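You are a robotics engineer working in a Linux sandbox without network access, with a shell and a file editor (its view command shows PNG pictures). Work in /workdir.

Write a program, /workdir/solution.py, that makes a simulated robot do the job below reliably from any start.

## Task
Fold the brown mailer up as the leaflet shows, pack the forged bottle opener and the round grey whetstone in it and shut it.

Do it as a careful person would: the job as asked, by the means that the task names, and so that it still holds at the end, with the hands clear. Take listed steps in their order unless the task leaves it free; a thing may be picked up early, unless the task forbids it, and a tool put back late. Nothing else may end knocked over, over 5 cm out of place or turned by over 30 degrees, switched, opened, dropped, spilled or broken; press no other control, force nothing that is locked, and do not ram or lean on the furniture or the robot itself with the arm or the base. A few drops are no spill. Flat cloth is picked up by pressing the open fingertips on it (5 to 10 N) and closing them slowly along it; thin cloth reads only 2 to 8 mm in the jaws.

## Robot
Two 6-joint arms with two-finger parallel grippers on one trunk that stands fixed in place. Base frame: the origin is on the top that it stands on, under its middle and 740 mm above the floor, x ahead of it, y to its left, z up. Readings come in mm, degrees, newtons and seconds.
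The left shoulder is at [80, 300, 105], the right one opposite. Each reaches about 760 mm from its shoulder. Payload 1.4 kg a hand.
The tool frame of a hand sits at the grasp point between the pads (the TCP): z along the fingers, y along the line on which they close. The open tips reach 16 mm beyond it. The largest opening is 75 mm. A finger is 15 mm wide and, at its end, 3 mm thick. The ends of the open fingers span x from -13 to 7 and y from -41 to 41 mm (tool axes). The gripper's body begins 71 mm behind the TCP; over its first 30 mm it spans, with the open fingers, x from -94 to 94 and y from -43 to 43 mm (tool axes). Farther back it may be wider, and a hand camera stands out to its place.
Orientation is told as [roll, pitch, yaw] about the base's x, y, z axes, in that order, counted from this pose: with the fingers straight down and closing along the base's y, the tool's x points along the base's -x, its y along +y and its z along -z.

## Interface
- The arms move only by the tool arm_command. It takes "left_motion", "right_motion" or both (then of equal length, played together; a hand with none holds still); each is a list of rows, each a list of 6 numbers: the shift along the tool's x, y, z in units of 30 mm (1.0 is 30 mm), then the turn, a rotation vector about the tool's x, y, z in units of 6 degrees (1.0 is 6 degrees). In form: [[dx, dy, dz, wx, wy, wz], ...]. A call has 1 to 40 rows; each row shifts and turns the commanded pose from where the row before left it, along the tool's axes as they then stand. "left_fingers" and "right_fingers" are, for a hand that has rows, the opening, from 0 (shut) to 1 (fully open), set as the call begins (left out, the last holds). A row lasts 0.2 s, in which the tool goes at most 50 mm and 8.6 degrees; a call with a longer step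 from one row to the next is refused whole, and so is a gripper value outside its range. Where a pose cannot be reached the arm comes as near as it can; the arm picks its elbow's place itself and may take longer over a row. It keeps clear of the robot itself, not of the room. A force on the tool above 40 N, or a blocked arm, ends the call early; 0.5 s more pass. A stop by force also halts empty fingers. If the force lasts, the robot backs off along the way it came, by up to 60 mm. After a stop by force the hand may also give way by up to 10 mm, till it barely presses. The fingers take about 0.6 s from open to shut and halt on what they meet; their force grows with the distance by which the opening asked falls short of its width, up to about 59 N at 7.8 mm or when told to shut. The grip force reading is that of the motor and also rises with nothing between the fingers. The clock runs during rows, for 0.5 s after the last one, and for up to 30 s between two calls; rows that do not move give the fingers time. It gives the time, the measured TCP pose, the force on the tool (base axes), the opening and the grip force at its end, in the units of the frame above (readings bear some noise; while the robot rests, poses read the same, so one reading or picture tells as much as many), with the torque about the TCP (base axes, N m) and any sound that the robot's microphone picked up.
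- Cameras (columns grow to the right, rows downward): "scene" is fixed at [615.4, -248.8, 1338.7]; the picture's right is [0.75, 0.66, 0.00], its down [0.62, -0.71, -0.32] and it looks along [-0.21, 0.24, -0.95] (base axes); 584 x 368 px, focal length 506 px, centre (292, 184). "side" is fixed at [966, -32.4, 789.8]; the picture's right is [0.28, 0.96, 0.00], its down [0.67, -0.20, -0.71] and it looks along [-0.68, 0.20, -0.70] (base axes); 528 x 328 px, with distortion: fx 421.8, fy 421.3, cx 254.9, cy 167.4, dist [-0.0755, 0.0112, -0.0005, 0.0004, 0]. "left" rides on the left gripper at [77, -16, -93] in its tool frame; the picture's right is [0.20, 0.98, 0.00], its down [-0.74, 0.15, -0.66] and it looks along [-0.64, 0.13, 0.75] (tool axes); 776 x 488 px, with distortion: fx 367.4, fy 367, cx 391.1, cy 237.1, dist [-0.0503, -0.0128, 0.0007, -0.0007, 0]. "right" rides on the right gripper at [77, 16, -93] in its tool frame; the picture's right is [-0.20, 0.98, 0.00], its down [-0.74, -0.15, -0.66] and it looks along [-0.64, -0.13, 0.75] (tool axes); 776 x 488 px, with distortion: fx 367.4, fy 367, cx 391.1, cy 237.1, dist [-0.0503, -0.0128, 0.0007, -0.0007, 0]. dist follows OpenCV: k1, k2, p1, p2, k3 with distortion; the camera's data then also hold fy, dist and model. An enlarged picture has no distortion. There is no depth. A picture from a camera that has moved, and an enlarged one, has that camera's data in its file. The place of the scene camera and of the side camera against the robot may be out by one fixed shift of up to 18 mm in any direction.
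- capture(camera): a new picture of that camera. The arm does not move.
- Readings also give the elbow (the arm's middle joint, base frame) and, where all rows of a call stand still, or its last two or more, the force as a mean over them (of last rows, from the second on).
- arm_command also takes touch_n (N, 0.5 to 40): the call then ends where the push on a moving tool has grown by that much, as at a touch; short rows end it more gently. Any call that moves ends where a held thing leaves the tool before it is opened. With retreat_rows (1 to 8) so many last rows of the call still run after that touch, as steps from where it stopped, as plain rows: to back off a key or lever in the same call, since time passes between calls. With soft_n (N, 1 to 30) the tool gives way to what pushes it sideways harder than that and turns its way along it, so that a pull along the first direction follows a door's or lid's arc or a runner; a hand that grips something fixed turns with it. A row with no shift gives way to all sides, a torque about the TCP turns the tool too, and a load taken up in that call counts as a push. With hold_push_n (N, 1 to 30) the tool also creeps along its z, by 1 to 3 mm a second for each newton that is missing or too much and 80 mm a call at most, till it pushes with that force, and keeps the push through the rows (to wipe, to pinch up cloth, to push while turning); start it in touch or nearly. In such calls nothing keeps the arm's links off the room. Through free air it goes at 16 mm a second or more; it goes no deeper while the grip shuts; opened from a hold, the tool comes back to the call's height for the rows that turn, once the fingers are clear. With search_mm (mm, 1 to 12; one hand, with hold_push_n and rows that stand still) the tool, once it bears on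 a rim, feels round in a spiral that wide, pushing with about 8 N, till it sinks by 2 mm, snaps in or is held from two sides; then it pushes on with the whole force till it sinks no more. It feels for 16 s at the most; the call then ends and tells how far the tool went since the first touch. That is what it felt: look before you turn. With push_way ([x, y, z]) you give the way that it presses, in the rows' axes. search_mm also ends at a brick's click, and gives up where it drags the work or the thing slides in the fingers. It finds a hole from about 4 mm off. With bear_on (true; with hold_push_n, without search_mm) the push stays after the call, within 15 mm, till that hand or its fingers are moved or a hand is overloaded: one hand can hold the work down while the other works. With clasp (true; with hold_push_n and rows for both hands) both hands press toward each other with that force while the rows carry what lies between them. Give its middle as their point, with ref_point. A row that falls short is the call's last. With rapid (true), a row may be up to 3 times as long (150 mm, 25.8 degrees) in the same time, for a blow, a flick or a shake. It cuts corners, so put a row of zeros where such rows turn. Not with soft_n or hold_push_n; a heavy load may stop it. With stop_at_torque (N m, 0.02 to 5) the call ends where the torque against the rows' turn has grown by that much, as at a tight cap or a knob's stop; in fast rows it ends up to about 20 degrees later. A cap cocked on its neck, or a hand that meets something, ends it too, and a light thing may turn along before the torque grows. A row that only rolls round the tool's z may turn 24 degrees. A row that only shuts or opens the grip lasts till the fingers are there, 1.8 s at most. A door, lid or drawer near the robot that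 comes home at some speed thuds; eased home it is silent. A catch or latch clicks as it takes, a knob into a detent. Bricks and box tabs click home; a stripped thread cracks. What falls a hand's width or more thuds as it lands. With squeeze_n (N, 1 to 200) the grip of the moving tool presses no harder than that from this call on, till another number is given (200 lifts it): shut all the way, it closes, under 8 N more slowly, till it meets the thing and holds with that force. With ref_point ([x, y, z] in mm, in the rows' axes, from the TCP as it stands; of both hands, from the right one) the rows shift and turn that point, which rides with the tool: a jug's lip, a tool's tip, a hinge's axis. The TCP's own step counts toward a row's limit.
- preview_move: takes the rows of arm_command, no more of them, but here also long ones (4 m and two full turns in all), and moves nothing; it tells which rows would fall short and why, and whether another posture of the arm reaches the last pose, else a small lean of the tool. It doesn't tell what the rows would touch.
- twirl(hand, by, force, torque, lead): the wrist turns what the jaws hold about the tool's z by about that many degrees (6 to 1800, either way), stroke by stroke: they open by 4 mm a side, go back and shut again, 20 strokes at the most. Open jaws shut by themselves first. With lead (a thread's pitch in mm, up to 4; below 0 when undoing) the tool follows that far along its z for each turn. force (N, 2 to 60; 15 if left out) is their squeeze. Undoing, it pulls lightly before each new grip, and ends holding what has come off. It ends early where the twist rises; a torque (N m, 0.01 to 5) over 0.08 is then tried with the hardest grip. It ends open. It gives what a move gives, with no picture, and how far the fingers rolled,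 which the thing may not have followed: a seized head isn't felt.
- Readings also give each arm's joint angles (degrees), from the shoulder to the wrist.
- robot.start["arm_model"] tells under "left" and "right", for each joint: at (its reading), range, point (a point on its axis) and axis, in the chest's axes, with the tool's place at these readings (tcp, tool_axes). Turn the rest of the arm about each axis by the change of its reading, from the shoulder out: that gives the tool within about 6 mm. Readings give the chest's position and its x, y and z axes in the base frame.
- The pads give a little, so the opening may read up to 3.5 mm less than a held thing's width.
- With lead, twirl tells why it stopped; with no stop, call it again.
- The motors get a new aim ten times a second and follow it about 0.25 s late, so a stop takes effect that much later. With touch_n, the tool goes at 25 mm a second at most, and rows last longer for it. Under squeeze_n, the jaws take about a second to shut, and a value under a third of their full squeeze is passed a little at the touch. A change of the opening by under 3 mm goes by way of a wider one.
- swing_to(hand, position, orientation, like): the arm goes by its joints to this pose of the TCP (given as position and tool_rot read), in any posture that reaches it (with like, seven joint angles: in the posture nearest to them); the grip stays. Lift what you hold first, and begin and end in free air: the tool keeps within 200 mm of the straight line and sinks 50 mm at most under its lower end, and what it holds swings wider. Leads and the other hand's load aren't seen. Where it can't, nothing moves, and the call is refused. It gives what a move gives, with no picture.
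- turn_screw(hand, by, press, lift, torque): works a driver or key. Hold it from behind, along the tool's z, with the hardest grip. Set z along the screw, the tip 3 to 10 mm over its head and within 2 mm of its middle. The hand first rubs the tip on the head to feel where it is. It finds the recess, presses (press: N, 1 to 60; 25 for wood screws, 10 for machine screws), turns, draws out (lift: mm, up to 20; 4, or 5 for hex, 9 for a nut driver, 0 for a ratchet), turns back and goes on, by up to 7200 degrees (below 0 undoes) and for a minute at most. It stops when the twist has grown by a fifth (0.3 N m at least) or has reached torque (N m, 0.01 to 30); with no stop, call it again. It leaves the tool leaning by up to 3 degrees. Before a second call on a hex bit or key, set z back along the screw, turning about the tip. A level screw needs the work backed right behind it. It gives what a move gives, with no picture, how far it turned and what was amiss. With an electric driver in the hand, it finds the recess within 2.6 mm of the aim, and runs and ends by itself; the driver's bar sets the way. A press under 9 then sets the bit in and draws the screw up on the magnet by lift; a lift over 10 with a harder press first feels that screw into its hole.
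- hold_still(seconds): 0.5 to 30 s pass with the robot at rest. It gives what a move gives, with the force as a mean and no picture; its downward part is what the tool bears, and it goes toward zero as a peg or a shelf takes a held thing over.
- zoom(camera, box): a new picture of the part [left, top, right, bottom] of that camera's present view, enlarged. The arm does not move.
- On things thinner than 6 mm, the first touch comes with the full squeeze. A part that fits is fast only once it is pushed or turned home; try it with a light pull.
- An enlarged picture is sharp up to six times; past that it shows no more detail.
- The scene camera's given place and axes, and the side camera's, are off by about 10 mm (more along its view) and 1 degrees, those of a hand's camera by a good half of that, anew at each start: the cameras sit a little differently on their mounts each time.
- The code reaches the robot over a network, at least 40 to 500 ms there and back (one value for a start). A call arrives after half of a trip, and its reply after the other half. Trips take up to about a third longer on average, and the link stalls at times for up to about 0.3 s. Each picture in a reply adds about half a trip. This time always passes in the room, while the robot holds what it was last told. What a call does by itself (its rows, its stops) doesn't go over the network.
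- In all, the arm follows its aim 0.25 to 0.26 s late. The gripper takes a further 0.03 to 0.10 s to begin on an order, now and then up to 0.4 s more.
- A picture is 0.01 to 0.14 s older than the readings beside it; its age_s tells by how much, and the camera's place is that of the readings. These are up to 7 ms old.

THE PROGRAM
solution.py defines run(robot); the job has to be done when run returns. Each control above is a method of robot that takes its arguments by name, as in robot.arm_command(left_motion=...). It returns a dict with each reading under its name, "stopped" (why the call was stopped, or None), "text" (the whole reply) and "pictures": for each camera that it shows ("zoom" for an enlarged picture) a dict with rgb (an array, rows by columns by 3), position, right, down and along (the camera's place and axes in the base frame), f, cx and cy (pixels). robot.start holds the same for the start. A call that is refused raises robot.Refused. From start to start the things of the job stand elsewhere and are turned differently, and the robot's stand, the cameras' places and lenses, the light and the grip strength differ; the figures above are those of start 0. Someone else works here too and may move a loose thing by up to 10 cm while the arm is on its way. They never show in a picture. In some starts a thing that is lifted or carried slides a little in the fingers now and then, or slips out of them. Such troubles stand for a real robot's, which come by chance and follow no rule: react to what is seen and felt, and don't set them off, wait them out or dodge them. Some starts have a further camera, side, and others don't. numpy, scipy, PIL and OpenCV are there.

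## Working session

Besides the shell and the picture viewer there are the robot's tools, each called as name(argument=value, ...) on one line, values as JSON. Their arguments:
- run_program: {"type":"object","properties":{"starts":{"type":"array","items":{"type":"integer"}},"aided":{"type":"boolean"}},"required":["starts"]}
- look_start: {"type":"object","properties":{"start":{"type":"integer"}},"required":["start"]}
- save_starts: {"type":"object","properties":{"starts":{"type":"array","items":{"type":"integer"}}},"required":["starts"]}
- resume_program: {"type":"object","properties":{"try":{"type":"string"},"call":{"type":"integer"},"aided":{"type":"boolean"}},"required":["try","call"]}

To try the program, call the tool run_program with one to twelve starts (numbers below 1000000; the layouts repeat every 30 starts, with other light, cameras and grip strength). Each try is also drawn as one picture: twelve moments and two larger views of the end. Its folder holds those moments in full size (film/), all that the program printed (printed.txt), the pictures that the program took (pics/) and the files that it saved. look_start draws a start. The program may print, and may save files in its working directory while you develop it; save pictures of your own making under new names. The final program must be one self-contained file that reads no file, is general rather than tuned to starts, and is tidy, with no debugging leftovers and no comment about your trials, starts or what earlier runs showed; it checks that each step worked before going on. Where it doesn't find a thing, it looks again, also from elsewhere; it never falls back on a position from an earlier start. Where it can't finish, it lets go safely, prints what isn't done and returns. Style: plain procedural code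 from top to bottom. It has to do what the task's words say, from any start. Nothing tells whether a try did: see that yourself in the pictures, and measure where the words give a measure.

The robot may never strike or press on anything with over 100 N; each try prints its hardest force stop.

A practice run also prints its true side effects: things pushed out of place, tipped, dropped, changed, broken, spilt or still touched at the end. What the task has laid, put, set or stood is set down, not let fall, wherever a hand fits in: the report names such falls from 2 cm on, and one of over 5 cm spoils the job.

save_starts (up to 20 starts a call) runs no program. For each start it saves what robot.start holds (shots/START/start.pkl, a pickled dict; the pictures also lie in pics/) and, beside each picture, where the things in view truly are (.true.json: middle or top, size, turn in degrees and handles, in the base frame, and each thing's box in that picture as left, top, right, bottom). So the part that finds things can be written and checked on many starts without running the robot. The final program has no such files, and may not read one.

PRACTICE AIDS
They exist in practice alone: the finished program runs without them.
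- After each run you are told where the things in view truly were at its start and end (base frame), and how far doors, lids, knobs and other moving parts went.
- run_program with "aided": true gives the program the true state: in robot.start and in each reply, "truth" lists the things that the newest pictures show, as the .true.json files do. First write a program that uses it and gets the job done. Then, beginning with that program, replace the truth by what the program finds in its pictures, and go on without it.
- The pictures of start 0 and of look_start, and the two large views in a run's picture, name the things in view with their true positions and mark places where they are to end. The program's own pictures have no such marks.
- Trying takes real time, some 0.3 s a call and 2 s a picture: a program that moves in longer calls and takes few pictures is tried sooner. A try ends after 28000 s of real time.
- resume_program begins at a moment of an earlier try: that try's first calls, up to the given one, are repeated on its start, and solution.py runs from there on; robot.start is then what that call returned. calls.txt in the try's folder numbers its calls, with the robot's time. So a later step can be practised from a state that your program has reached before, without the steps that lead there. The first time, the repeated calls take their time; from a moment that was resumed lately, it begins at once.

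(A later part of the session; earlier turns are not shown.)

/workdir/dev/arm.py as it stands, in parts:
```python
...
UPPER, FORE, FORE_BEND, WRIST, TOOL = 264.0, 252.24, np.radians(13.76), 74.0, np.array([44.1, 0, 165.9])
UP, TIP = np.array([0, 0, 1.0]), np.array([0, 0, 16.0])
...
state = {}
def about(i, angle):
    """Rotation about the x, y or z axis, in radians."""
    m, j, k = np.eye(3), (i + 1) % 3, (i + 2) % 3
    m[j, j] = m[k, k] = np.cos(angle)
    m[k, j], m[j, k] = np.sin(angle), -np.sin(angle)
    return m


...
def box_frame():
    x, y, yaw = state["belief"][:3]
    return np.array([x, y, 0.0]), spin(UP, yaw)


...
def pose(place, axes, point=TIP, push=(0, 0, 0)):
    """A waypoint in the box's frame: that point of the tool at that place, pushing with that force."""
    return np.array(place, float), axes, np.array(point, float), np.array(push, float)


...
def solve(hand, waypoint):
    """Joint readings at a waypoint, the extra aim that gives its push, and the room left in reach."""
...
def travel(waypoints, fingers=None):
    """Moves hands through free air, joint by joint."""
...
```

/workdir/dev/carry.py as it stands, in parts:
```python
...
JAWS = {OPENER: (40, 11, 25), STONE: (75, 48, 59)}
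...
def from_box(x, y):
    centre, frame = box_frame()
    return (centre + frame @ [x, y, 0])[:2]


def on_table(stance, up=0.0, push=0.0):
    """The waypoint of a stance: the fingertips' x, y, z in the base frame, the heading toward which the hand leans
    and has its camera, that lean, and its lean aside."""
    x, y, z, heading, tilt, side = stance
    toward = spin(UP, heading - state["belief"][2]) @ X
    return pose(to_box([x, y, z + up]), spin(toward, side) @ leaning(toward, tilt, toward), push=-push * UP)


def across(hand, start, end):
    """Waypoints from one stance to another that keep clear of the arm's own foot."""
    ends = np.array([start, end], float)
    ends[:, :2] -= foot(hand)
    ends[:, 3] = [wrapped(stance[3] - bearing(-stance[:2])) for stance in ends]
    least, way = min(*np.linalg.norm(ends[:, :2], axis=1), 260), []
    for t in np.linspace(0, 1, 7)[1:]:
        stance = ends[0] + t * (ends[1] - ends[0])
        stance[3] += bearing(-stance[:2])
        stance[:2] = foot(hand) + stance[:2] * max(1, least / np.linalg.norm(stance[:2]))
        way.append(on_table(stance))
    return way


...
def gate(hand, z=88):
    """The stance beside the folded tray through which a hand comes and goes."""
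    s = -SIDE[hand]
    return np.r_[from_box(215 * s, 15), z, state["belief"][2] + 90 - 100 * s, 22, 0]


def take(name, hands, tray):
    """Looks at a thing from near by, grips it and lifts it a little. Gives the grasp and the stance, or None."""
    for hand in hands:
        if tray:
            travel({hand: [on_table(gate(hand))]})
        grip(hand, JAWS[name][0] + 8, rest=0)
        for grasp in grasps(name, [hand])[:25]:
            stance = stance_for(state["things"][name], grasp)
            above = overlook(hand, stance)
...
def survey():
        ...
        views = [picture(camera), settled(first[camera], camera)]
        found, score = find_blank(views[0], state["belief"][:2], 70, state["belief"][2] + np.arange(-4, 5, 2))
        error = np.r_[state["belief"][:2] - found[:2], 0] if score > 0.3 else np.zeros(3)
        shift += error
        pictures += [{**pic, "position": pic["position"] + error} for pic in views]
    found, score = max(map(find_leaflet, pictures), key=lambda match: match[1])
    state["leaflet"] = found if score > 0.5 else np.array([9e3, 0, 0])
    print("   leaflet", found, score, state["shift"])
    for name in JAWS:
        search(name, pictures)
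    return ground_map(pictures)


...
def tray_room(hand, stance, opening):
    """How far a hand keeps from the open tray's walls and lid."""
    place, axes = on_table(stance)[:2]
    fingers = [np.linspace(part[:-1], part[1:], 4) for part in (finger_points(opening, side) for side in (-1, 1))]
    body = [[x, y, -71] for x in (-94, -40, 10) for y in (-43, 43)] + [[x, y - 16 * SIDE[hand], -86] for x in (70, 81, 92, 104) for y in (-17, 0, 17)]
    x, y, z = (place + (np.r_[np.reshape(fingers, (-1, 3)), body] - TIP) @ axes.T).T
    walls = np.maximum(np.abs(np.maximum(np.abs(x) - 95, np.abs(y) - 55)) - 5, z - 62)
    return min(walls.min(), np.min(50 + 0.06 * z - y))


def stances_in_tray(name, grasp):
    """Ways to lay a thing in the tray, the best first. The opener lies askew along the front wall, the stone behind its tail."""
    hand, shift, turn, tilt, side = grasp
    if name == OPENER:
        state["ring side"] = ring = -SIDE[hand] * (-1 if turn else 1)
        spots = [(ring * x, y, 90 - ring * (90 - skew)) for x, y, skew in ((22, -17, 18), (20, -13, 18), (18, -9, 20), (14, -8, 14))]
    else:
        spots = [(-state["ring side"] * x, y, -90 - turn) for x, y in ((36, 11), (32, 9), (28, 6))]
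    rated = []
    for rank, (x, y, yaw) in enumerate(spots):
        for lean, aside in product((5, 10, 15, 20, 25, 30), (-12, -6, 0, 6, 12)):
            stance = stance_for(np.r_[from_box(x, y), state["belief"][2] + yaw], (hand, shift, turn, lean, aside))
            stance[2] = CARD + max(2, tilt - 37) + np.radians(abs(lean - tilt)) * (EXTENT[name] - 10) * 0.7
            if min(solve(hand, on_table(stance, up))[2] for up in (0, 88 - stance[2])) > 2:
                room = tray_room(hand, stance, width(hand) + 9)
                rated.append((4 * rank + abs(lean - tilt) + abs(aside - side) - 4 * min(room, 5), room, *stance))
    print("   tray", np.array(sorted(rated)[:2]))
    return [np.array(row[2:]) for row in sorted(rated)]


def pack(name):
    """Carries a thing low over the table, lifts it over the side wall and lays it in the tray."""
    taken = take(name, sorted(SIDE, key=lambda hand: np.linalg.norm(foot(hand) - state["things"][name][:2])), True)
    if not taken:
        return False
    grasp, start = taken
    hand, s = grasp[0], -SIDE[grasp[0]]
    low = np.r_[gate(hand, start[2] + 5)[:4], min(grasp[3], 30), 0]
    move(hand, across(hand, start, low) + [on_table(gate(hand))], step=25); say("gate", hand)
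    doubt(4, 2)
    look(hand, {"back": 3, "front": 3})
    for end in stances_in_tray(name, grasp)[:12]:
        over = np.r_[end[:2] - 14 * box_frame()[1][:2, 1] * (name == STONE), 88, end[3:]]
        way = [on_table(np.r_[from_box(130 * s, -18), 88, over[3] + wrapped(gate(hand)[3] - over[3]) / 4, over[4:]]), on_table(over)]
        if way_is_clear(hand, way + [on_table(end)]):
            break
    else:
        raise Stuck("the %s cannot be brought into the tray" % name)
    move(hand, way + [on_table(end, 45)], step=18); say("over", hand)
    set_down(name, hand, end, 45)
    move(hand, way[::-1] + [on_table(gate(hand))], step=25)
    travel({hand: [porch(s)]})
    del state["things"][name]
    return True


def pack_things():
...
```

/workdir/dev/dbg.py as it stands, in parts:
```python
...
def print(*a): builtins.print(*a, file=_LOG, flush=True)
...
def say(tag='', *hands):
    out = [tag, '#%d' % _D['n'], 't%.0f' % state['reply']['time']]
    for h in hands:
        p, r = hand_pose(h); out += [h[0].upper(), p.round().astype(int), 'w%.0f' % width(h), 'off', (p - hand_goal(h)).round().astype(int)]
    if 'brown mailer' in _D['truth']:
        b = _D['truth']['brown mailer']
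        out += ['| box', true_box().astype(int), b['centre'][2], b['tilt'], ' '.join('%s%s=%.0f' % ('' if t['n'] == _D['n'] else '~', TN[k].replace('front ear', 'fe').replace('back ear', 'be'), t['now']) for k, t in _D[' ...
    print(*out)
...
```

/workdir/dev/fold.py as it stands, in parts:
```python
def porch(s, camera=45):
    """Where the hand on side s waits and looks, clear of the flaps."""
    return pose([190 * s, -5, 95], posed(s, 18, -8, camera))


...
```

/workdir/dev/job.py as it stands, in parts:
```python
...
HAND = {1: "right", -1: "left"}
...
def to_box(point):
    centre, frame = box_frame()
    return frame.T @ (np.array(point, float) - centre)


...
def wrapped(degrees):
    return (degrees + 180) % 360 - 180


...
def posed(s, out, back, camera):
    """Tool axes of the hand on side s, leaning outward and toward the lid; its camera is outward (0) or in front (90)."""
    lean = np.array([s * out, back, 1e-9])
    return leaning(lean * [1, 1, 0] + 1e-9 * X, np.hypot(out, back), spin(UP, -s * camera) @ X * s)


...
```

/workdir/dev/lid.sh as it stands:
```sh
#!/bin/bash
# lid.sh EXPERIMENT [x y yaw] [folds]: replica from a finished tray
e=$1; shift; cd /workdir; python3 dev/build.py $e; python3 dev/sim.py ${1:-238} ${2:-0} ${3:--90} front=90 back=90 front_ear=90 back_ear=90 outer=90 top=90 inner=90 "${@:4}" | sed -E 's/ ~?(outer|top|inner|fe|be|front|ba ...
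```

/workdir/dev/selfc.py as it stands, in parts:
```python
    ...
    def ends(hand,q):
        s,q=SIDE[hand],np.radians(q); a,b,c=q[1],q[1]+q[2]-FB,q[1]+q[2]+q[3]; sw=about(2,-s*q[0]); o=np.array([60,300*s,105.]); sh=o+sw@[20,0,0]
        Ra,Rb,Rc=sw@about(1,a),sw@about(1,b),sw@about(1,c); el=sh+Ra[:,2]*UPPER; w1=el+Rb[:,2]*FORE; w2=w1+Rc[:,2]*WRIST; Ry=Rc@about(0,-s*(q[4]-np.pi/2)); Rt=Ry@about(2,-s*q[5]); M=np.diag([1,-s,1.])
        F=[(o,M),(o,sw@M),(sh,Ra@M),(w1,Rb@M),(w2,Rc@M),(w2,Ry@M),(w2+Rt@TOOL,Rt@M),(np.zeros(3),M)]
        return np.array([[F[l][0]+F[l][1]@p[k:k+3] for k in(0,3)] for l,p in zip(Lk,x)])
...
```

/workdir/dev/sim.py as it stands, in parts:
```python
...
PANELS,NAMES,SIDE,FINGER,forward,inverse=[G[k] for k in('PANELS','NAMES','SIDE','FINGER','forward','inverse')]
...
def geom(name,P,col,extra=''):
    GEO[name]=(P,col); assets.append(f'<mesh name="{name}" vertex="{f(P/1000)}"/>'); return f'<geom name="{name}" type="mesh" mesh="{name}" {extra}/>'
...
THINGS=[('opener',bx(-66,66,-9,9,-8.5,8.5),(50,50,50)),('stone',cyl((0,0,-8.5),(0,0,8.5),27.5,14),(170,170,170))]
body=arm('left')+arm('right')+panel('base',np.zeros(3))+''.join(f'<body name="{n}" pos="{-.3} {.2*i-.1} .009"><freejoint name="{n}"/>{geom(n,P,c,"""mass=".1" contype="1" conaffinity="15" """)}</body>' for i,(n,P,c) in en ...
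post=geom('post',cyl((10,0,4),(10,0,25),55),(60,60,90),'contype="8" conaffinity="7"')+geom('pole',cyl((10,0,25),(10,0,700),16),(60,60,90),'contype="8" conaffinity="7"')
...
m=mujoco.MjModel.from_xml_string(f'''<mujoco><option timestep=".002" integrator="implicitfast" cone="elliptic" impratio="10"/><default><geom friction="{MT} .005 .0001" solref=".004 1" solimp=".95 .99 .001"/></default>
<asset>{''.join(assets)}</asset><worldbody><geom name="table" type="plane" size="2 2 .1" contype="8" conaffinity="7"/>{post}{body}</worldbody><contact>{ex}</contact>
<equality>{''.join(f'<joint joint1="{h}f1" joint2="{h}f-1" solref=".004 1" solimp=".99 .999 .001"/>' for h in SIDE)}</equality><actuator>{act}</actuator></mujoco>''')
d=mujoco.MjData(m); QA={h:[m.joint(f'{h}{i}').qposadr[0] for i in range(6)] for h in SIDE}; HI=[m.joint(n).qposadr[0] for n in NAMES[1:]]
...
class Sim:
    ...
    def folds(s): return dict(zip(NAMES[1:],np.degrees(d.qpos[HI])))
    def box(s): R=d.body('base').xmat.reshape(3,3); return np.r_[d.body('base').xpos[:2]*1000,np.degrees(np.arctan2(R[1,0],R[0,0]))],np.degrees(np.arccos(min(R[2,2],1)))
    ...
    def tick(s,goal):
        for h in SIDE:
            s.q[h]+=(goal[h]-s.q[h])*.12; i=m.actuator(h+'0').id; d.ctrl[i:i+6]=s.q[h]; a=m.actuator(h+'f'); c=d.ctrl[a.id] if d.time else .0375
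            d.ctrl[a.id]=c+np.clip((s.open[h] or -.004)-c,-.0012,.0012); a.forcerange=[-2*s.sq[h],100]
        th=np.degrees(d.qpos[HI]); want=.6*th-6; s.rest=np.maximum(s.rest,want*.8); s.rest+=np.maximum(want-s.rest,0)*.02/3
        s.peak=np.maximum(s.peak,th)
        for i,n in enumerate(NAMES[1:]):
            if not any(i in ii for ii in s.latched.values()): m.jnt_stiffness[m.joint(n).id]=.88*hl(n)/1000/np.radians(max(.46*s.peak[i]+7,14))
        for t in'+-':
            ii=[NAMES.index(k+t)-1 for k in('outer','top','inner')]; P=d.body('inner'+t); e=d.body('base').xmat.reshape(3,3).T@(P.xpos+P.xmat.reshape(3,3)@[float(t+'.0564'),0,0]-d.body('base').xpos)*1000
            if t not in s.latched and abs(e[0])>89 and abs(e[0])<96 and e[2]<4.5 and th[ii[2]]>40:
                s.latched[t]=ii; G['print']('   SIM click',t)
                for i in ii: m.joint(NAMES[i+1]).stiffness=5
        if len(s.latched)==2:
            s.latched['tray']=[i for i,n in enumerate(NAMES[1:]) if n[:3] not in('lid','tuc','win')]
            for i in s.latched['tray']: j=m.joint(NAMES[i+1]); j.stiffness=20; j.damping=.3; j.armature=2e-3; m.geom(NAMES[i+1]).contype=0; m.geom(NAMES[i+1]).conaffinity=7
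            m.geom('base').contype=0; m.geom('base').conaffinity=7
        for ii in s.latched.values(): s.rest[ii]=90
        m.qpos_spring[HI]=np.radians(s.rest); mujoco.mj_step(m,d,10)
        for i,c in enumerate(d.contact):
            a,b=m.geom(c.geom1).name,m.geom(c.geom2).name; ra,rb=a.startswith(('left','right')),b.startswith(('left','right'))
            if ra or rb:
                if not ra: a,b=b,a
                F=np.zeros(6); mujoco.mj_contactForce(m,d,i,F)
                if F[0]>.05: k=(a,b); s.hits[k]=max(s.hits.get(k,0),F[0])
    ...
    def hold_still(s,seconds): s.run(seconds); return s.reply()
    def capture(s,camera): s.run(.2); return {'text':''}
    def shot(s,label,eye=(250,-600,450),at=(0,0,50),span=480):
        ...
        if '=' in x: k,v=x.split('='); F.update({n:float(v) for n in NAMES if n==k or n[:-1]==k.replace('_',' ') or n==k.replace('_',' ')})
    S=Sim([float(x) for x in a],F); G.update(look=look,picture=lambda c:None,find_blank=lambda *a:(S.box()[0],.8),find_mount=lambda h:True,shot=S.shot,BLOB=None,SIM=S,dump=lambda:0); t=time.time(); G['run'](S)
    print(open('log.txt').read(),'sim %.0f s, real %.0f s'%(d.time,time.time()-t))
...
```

View /workdir/tmp/s.png

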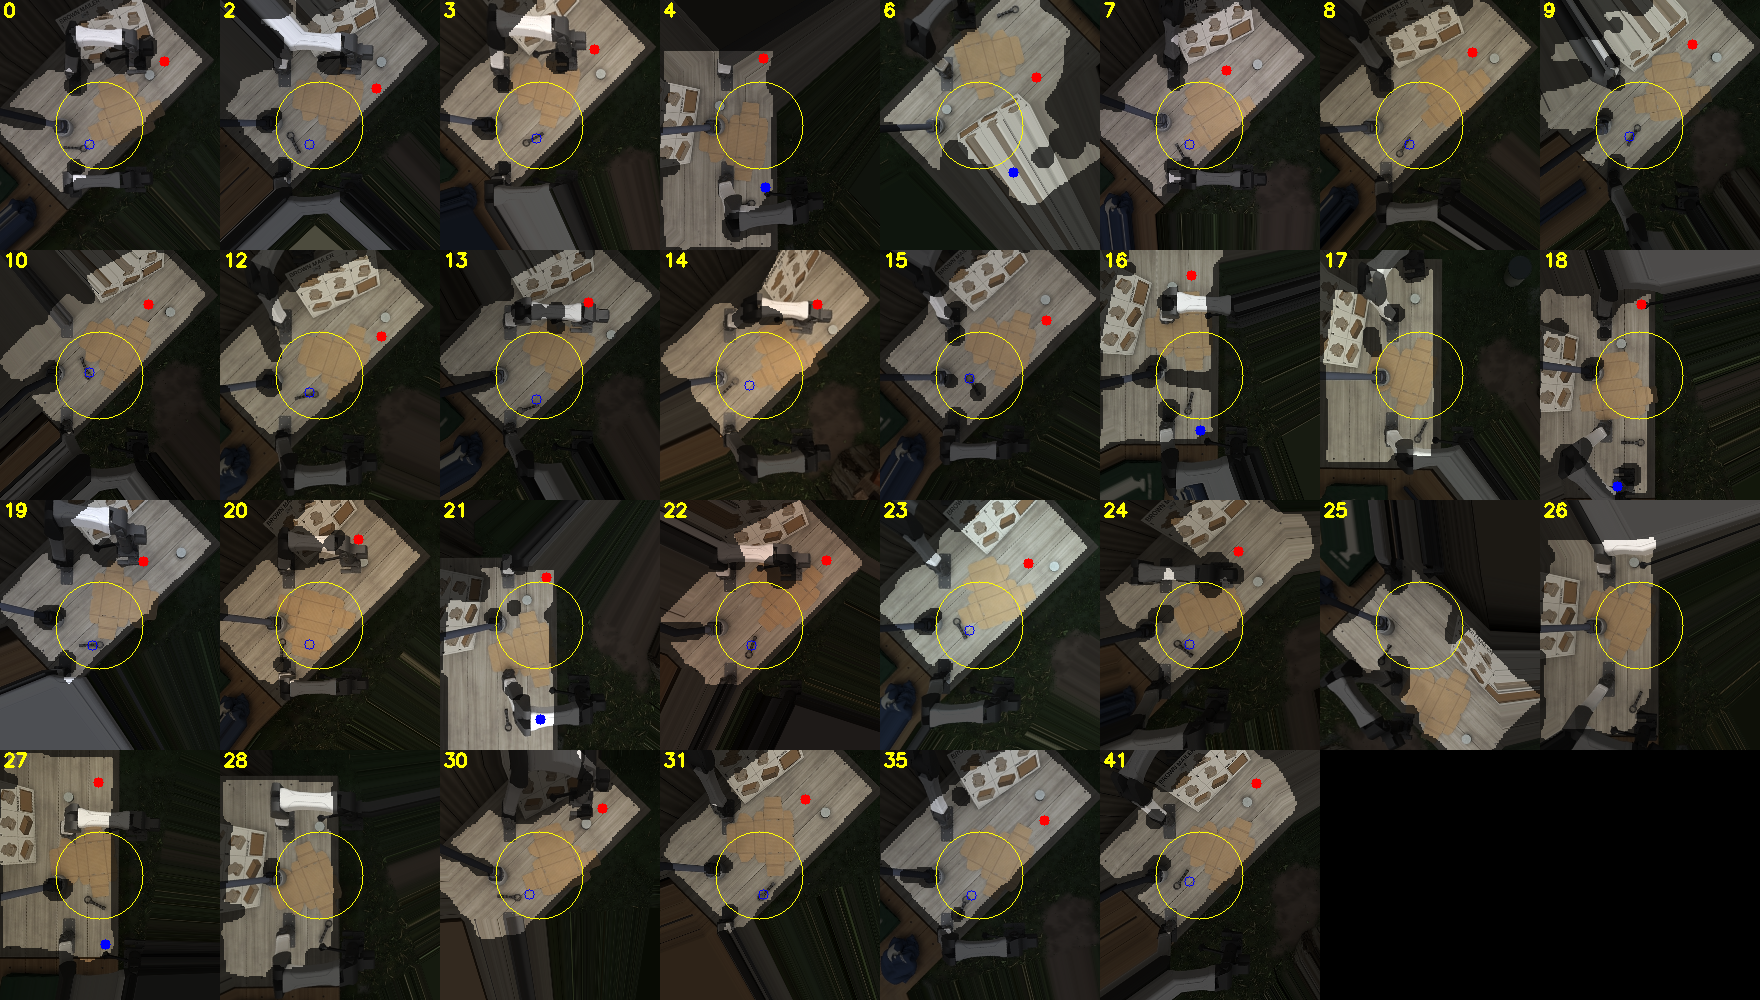

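```bash
cd /workdir/dev; python3 - <<'E'
s=open('sim.py').read()
s=s.replace("    def capture(s,camera)","""    def preview_move(s,**k):
        for h in SIDE:
            if h+'_motion' in k:
                p,R=s.cmd[h]
                for r in np.array(k[h+'_motion']):
                    p,R=p+R@r[:3]*30,R@Ro.from_rotvec(np.radians(r[3:]*6)).as_matrix(); c=dict(s.cmd); c[h]=(p,R)
                    if MARGIN(*[inverse(g,*c[g])[0] for g in SIDE])[0]<10: return {'text':'fall short'}
        return {'text':''}
    def put(s,n,x,y,yaw): d.joint(n).qpos=[x/1000,y/1000,.009,np.cos(np.radians(yaw/2)),0,0,np.sin(np.radians(yaw/2))]; mujoco.mj_forward(m,d)
    def thing(s,n): b=d.body('opener' if 'opener' in n else 'stone'); R=b.xmat.reshape(3,3); return np.r_[b.xpos[:2]*1000,np.degrees(np.arctan2(R[1,0],R[0,0]))],b.xpos[2]*1000
    def capture(s,camera)""")
s=s.replace("find_mount=lambda h:True,","find_mount=lambda h:True,find_thing=lambda n,*a:(S.thing(n)[0],.8),")
open('sim.py','w').write(s)
E
cat > e31.py <<'E'
def trial():
    state['belief'][:3]=SIM.box()[0]; state['folds']=SIM.folds(); travel({HAND[s]:[porch(s)] for s in HAND})
    o,w=eval(os.environ['T']); SIM.put('opener',*o); SIM.put('stone',*w); state['leaflet']=np.array([9e3,0,0])
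    state['things']={n:SIM.thing(n)[0] for n in JAWS}
    pack_things(); say('done'); print([(to_box([*SIM.thing(n)[0][:2],SIM.thing(n)[1]]),wrapped(SIM.thing(n)[0][2]+90)) for n in JAWS])
E
for T in "(560,400,200),(650,330,0)" "(230,-420,-60),(180,450,0)"; do T=$T MU=0.55 MT=.27 ./lid.sh e31 225 0 -90; done
```

```text
   grasp bottle opener ('left', 8, 0, 25, 0)
   near [ 555.1  415.2 -161.3] 0.8 [ 560.  400. -160.]
lifted #9 t20 L [-414  323   23] w18 off [ 0 -3 -4] | box [225   0 -90] 2 0
gate #10 t26 L [-216   14   86] w18 off [-1 -1 -2] | box [225   0 -90] 2 0
   tray [[-15.6   4.9 213.2  23.8   5.   72.   25.    0. ]
 [-15.5   3.9 209.2  25.8   5.   72.   25.    0. ]]
over #13 t30 L [-26 -13  48] w18 off [-2 -1 -2] | box [224   0 -90] 2 0
   SIM HIT {'left wrist motor/tuck': 6.5}
down #14 t32 L [-21 -11   7] w18 off [3 0 2] | box [227  -1 -89] 3 1 lid=-5 tuck=-4
   SIM HIT {'left wrist motor/tuck': 1.3}
   SIM HIT {'left wrist motor/tuck': 1.1}
   grasp whetstone ('left', 0, np.float64(-177.08916217383225), 32, 0)
   near [443.2 114.3   0.1] 0.8 [650. 330.   0.]
   grasp whetstone ('left', 0, np.float64(154.1477930887624), 25, 0)
   near [379.3  47.6   0.1] 0.8 [443.2 114.3   0. ]
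   grasp whetstone ('left', 0, np.float64(141.67025830878288), 25, 0)
   near [372.7 -23.6   0.5] 0.8 [379.3  47.6   0. ]
   grasp whetstone ('right', 0, np.float64(-138.53302810847927), 25, 0)
   SIM HIT {'right rail/tuck': 3.8, 'right rail/lid': 0.3}
   near [398.9 -23.8 -12.9] 0.8 [372.7 -23.6   0. ]
   SIM HIT {'right rail/lid': 2.6, 'right rail/tuck': 0.6, 'right rail/wing+': 4.6}
   SIM HIT {'right rail/wing+': 1.7}
   SIM HIT {'right rail/wing+': 0.9}
lifted #41 t100 R [ 23 175  24] w54 off [ 2 -2 -3] | box [325 125 -85] 16 15 lid=-2 wing+=-2
   SIM HIT {'right rail/wing+': 3.0}
gate #42 t104 R [216  14  86] w53 off [ 1 -1 -2] | box [325 123 -84] 2 0
   tray [[  -6.4    4.8  337.8   96.7    6.1 -174.5   30.     0. ]
 [  -5.8    4.2  343.5   89.3    6.1 -174.5   30.     6. ]]
Traceback (most recent call last):
  File "solution", line 1925, in run
  File "solution", line 1915, in trial
  File "solution", line 1639, in pack_things
  File "solution", line 1625, in pack
Stuck: the whetstone cannot be brought into the tray

 sim 104 s, real 8 s
   grasp bottle opener ('right', 8, 180, 8, 0)
   near [ 216.8 -427.   -61.2] 0.8 [ 230. -420.  -60.]
lifted #9 t20 R [438  -3  26] w18 off [ 0 -1 -1] | box [225   0 -90] 2 0
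gate #10 t26 R [216  14  86] w18 off [ 1 -1 -2] | box [225   0 -90] 2 0
   tray [[ -4.7   1.9 211.7  33.4   7.1 252.    5.    0. ]
 [ -0.4   1.9 211.7  33.4   9.9 252.   15.    0. ]]
over #18 t31 R [-29 -10  56] w18 off [ 2 -1 -3] | box [225   0 -90] 2 0
   SIM SELF 5 right wmotor/left railA
down #19 t33 R [-31 -10  13] w18 off [1 0 0] | box [225   0 -90] 2 0
   grasp whetstone ('left', 0, np.float64(-178.6598082540901), 25, 0)
   near [224.2 496.5   0.1] 0.8 [180. 450.   0.]
   grasp whetstone ('left', 0, np.float64(-129.88849261822918), 25, 0)
   near [285.5 560.6   0.1] 0.8 [224.2 496.5   0. ]
   grasp whetstone ('left', 0, np.float64(-130.87438059245792), 25, 0)
   near [349.4 627.4   0.1] 0.8 [285.5 560.6   0. ]
   grasp whetstone ('left', 0, np.float64(-131.47496618037678), 25, 0)
   near [417.5 698.7   0.1] 0.8 [349.4 627.4   0. ]
   grasp whetstone ('left', 0, np.float64(-131.8861137233849), 25, 0)
   near [491.7 776.3   0.1] 0.8 [417.5 698.7   0. ]
Traceback (most recent call last):
  File "solution", line 1925, in run
  File "solution", line 1915, in trial
  File "solution", line 1642, in pack_things
Stuck: the whetstone could not be picked up

 sim 122 s, real 5 s
```

```bash
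cd /workdir/dev; python3 - <<'E'
def sub(f,a,b):
    s=open(f).read(); assert a in s,(f,a); open(f,'w').write(s.replace(a,b,1))
sub('sim.py','''<freejoint name="{n}"/>{geom(n,P,c,"""mass=".1" contype="1" conaffinity="15" """)}''','''<freejoint name="{n}"/><geom type="box" size="{".066 .009 .0085" if i==0 else ".019 .019 .0085"}" mass=".001" contype="0" conaffinity="8"/>{geom(n,P,c,"""mass=".1" contype="0" conaffinity="7" """)}''')
sub('sim.py','m.geom(NAMES[i+1]).contype=0; m.geom(NAMES[i+1]).conaffinity=7',"m.geom(NAMES[i+1]).contype=16; m.geom(NAMES[i+1]).conaffinity=7")
sub('sim.py',"m.geom('base').contype=0;","m.geom('base').contype=16;")
sub('sim.py','''mass=".1" contype="0" conaffinity="7"''','''mass=".1" contype="0" conaffinity="23"''')
sub('carry.py','''    return min(walls.min(), np.min(50 + 0.06 * z - y))
''','''    q = solve(hand, on_table(stance))[0]
    link = box_frame()[1].T @ about(2, -SIDE[hand] * np.radians(q[0])) @ about(1, np.radians(q[1:4].sum()))
    motor = place - axes @ (TOOL + TIP) - 95 * link[:, 0]
    return min(walls.min(), np.min(50 + 0.06 * z - y), 20 + 0.06 * motor[2] - motor[1])
''')
sub('carry.py','''    for name in JAWS:
        for _ in range(5):
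''','''    travel({HAND[s]: [aside(s)] for s in HAND})
    for name in JAWS:
        for _ in range(5):
''')
sub('carry.py','''    travel({hand: [porch(s)]})
    del''','''    travel({hand: [aside(s)]})
    del''')
sub('carry.py','''def take(name''','''def aside(s):
    """Where the hand on side s leaves the tray to the other."""
    return pose([255 * s, 15, 125], posed(s, 22, -4, 20))


def take(name''')
sub('carry.py','(-12, -6, 0, 6, 12))','(-16, -8, 0, 8, 16))')
E
for T in "(560,400,200),(650,330,0)" "(230,-420,-60),(180,450,0)" "(500,400,30),(500,250,0)" "(230,-420,120),(200,-500,0)"; do T=$T MU=0.55 MT=.27 ./lid.sh e31 225 0 -90; done
```

```text
   grasp bottle opener ('left', 8, 0, 25, 0)
   near [ 560.  400. -160.] 0.8 [ 560.  400. -160.]
lifted #10 t22 L [-398  328   23] w18 off [ 1 -3 -4] | box [225   0 -90] 2 0
gate #11 t27 L [-216   14   86] w18 off [-1 -1 -2] | box [225   0 -90] 2 0
   tray [[  4.    3.7 213.2  23.8  15.4  72.   10.    0. ]
 [  5.    5.  218.   17.9   8.5  76.   30.   -8. ]]
over #14 t31 L [-25 -12  59] w18 off [-1 -1 -2] | box [225   0 -90] 2 0
   SIM HIT {'left wrist motor/tuck': 0.6}
down #15 t33 L [-22 -11  19] w18 off [2 1 4] | box [224   0 -89] 2 0 lid=-1
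   SIM HIT {'left wrist motor/tuck': 0.6}
   SIM HIT {'left wrist motor/tuck': 0.3}
   grasp whetstone ('left', 0, np.float64(-177.08916217383225), 32, 0)
   near [650. 330.   0.] 0.8 [650. 330.   0.]
lifted #27 t59 L [-330  425   20] w54 off [ 0 -4 -7] | box [225   0 -89] 2 0
gate #28 t65 L [-216   14   86] w53 off [-1 -1 -2] | box [225   0 -89] 2 0
   tray [[  -9.4    4.8  235.   -28.1    5.4 -180.    30.     0. ]
 [  -6.1    4.   240.   -36.1    5.4 -180.    30.     8. ]]
over #31 t70 L [27  8 48] w53 off [-1 -2 -3] | box [225   0 -89] 2 0
down #32 t73 L [27 11  9] w53 off [-1  1  3] | box [225   0 -89] 2 0
done #37 t84 | box [225   0 -89] 2 0
[(array([-17.4, -12.6,  11.6]), np.float64(162.21211230997994)), (array([27. ,  7.9, 11.6]), np.float64(95.18486035261606))]
 sim 84 s, real 3 s
   grasp bottle opener ('right', 8, 180, 8, 0)
   near [ 230. -420.  -60.] 0.8 [ 230. -420.  -60.]
lifted #10 t21 R [430  10  26] w18 off [ 0 -1 -1] | box [225   0 -90] 2 0
gate #11 t28 R [216  14  86] w18 off [ 1 -1 -2] | box [225   0 -90] 2 0
   tray [[ -0.4   1.9 211.7  33.4   9.9 252.   15.    0. ]
 [  0.7   0.3 211.7  33.4   6.4 252.   10.    0. ]]
over #14 t32 R [-32 -14  52] w18 off [ 1 -1 -3] | box [225   0 -90] 2 0
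down #15 t35 R [-31 -14  12] w18 off [ 2 -1  2] | box [224   0 -89] 2 0
   grasp whetstone ('left', 0, np.float64(-178.6598082540901), 25, 0)
   near [180. 450.   0.] 0.8 [180. 450.   0.]
lifted #27 t59 L [-449  -43   25] w54 off [ 1 -2 -2] | box [224   0 -89] 2 0
gate #28 t63 L [-216   14   86] w53 off [-1 -1 -2] | box [224   0 -89] 2 0
   tray [[  -6.2    4.8  235.   -28.     6.1 -180.    30.     0. ]
 [  -3.2    4.1  240.   -36.     6.1 -180.    30.     8. ]]
over #31 t69 L [27  8 48] w53 off [-1 -2 -3] | box [224   0 -89] 2 0
down #32 t71 L [25  9  7] w53 off [-3 -1  1] | box [225   0 -89] 2 0
done #37 t83 | box [225   0 -89] 2 0
[(array([-22.1, -17.3,  11.6]), np.float64(161.92438344329662)), (array([25.6,  3.6, 11.6]), np.float64(95.05430999983514))]
 sim 83 s, real 3 s
   grasp bottle opener ('left', 8, 180, 25, 0)
   near [500. 400.  30.] 0.8 [500. 400.  30.]
lifted #10 t21 L [-404  283   24] w18 off [ 2 -2 -3] | box [225   0 -90] 2 0
gate #11 t27 L [-216   14   86] w18 off [-1 -1 -2] | box [225   0 -90] 2 0
   tray [[ -2.3   4.1 215.7 -31.4  12.  108.   15.    0. ]
 [  2.6   3.1 211.7 -33.4  15.4 108.   10.    0. ]]
   SIM HIT {'left rail/tuck': 0.4, 'left rail/lid': 0.4}
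over #14 t31 L [ 30 -10  54] w18 off [-2 -1 -2] | box [225   0 -89] 2 0
   SIM HIT {'left rail/lid': 0.4}
down #15 t34 L [ 31 -10  12] w18 off [0 0 0] | box [225   0 -89] 2 0
   SIM HIT {'left rail/lid': 0.2}
   SIM HIT {'left rail/lid': 0.7}
   grasp whetstone ('left', 0, np.float64(173.51692630710275), 25, 0)
   near [500. 250.   0.] 0.8 [500. 250.   0.]
lifted #27 t57 L [-251  276   23] w53 off [-1 -3 -4] | box [225   0 -89] 2 0
gate #28 t61 L [-216   14   86] w53 off [-1 -1 -2] | box [225   0 -89] 2 0
   tray [[  -6.2    4.8  235.5   27.5    6.1 -179.6   30.     0. ]
 [  -3.2    4.1  240.4   35.5    6.1 -179.6   30.    -8. ]]
over #31 t67 L [-29   8  49] w53 off [-1 -2 -2] | box [225   0 -89] 2 0
down #32 t69 L [-31   8   7] w53 off [-3 -2  1] | box [225   0 -89] 2 0
done #37 t80 | box [225   0 -89] 2 0
[(array([ 19.8, -13.8,  11.6]), np.float64(18.128138934827007)), (array([-30.4,   3.7,  11.6]), np.float64(95.25118092738524))]
 sim 80 s, real 4 s
   grasp bottle opener ('right', -35, 0, 25, 0)
   near [ 230. -420.  120.] 0.8 [ 230. -420.  120.]
lifted #10 t21 R [452  23  25] w18 off [-1 -1 -2] | box [225   0 -90] 2 0
   SIM SELF -9 right stalk/right link1
gate #11 t27 R [215  14  87] w18 off [ 0 -1 -1] | box [225   0 -90] 2 0
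   tray [[  9.4   1.9 207.6  23.8   8.5 -76.   20.    0. ]
 [ 14.6  -2.7 199.9  17.1   5.  -72.   25.    0. ]]
over #14 t32 R [-23 -18  51] w18 off [ 1 -1 -2] | box [225   0 -90] 2 0
   SIM HIT {'right wrist motor/tuck': 1.3}
down #15 t34 R [-21 -19   6] w18 off [ 2 -1 -3] | box [225   0 -90] 2 0 lid=-1
   SIM HIT {'right wrist motor/tuck': 0.1}
   SIM HIT {'right wrist motor/tuck': 0.1}
   grasp whetstone ('right', 0, np.float64(124.99202019855868), 25, 0)
   near [ 200. -500.    0.] 0.8 [ 200. -500.    0.]
lifted #27 t59 R [501 -25  25] w53 off [-2 -2 -2] | box [225   0 -90] 2 0
   SIM SELF -0 right cam/right link1
gate #28 t65 R [216  14  86] w53 off [ 1 -1 -2] | box [225   0 -90] 2 0
   tray [[  -6.2    4.8  235.3   28.     6.1 -180.1   30.     0. ]
 [  -3.2    4.1  240.3   36.     6.1 -180.1   30.    -8. ]]
over #31 t71 R [-27   8  48] w53 off [ 1 -2 -3] | box [225   0 -90] 2 0
down #32 t73 R [-27  11   8] w53 off [1 1 1] | box [225   0 -90] 2 0
done #37 t85 | box [225   0 -90] 2 0
[(array([ 17.7, -11.9,  11.6]), np.float64(14.71205930741462)), (array([-26.8,   6. ,  11.6]), np.float64(146.41558783144586))]
 sim 85 s, real 3 s
```

```bash
cd /workdir/dev; python3 - <<'E'
def sub(f,a,b):
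    s=open(f).read(); assert a in s,(f,a); open(f,'w').write(s.replace(a,b,1))
sub('carry.py','from_box(215 * s, 15)','from_box(230 * s, 48)')
sub('carry.py','least, way = min(*np.linalg.norm(ends[:, :2], axis=1), 260), []','least, way = np.linalg.norm(ends[:, :2], axis=1).min(), []')
sub('carry.py','max(1, least / np.linalg.norm(stance[:2]))','max(1, min(least + 150 * min(t, 1 - t), 260) / np.linalg.norm(stance[:2]))')
E
for T in "(230,-420,120),(200,-500,0)"; do T=$T MU=0.55 MT=.27 ./lid.sh e31 225 0 -90 | grep -E "SIM|array|Stuck"; done; cd ..; python3 dev/build.py e30
```

```text
   SIM HIT {'right wrist motor/tuck': 1.3}
   SIM HIT {'right wrist motor/tuck': 0.1}
   SIM HIT {'right wrist motor/tuck': 0.1}
[(array([ 17.6, -11.9,  11.6]), np.float64(14.766312096184492)), (array([-26.8,   6.1,  11.6]), np.float64(146.42157897305754))]
```

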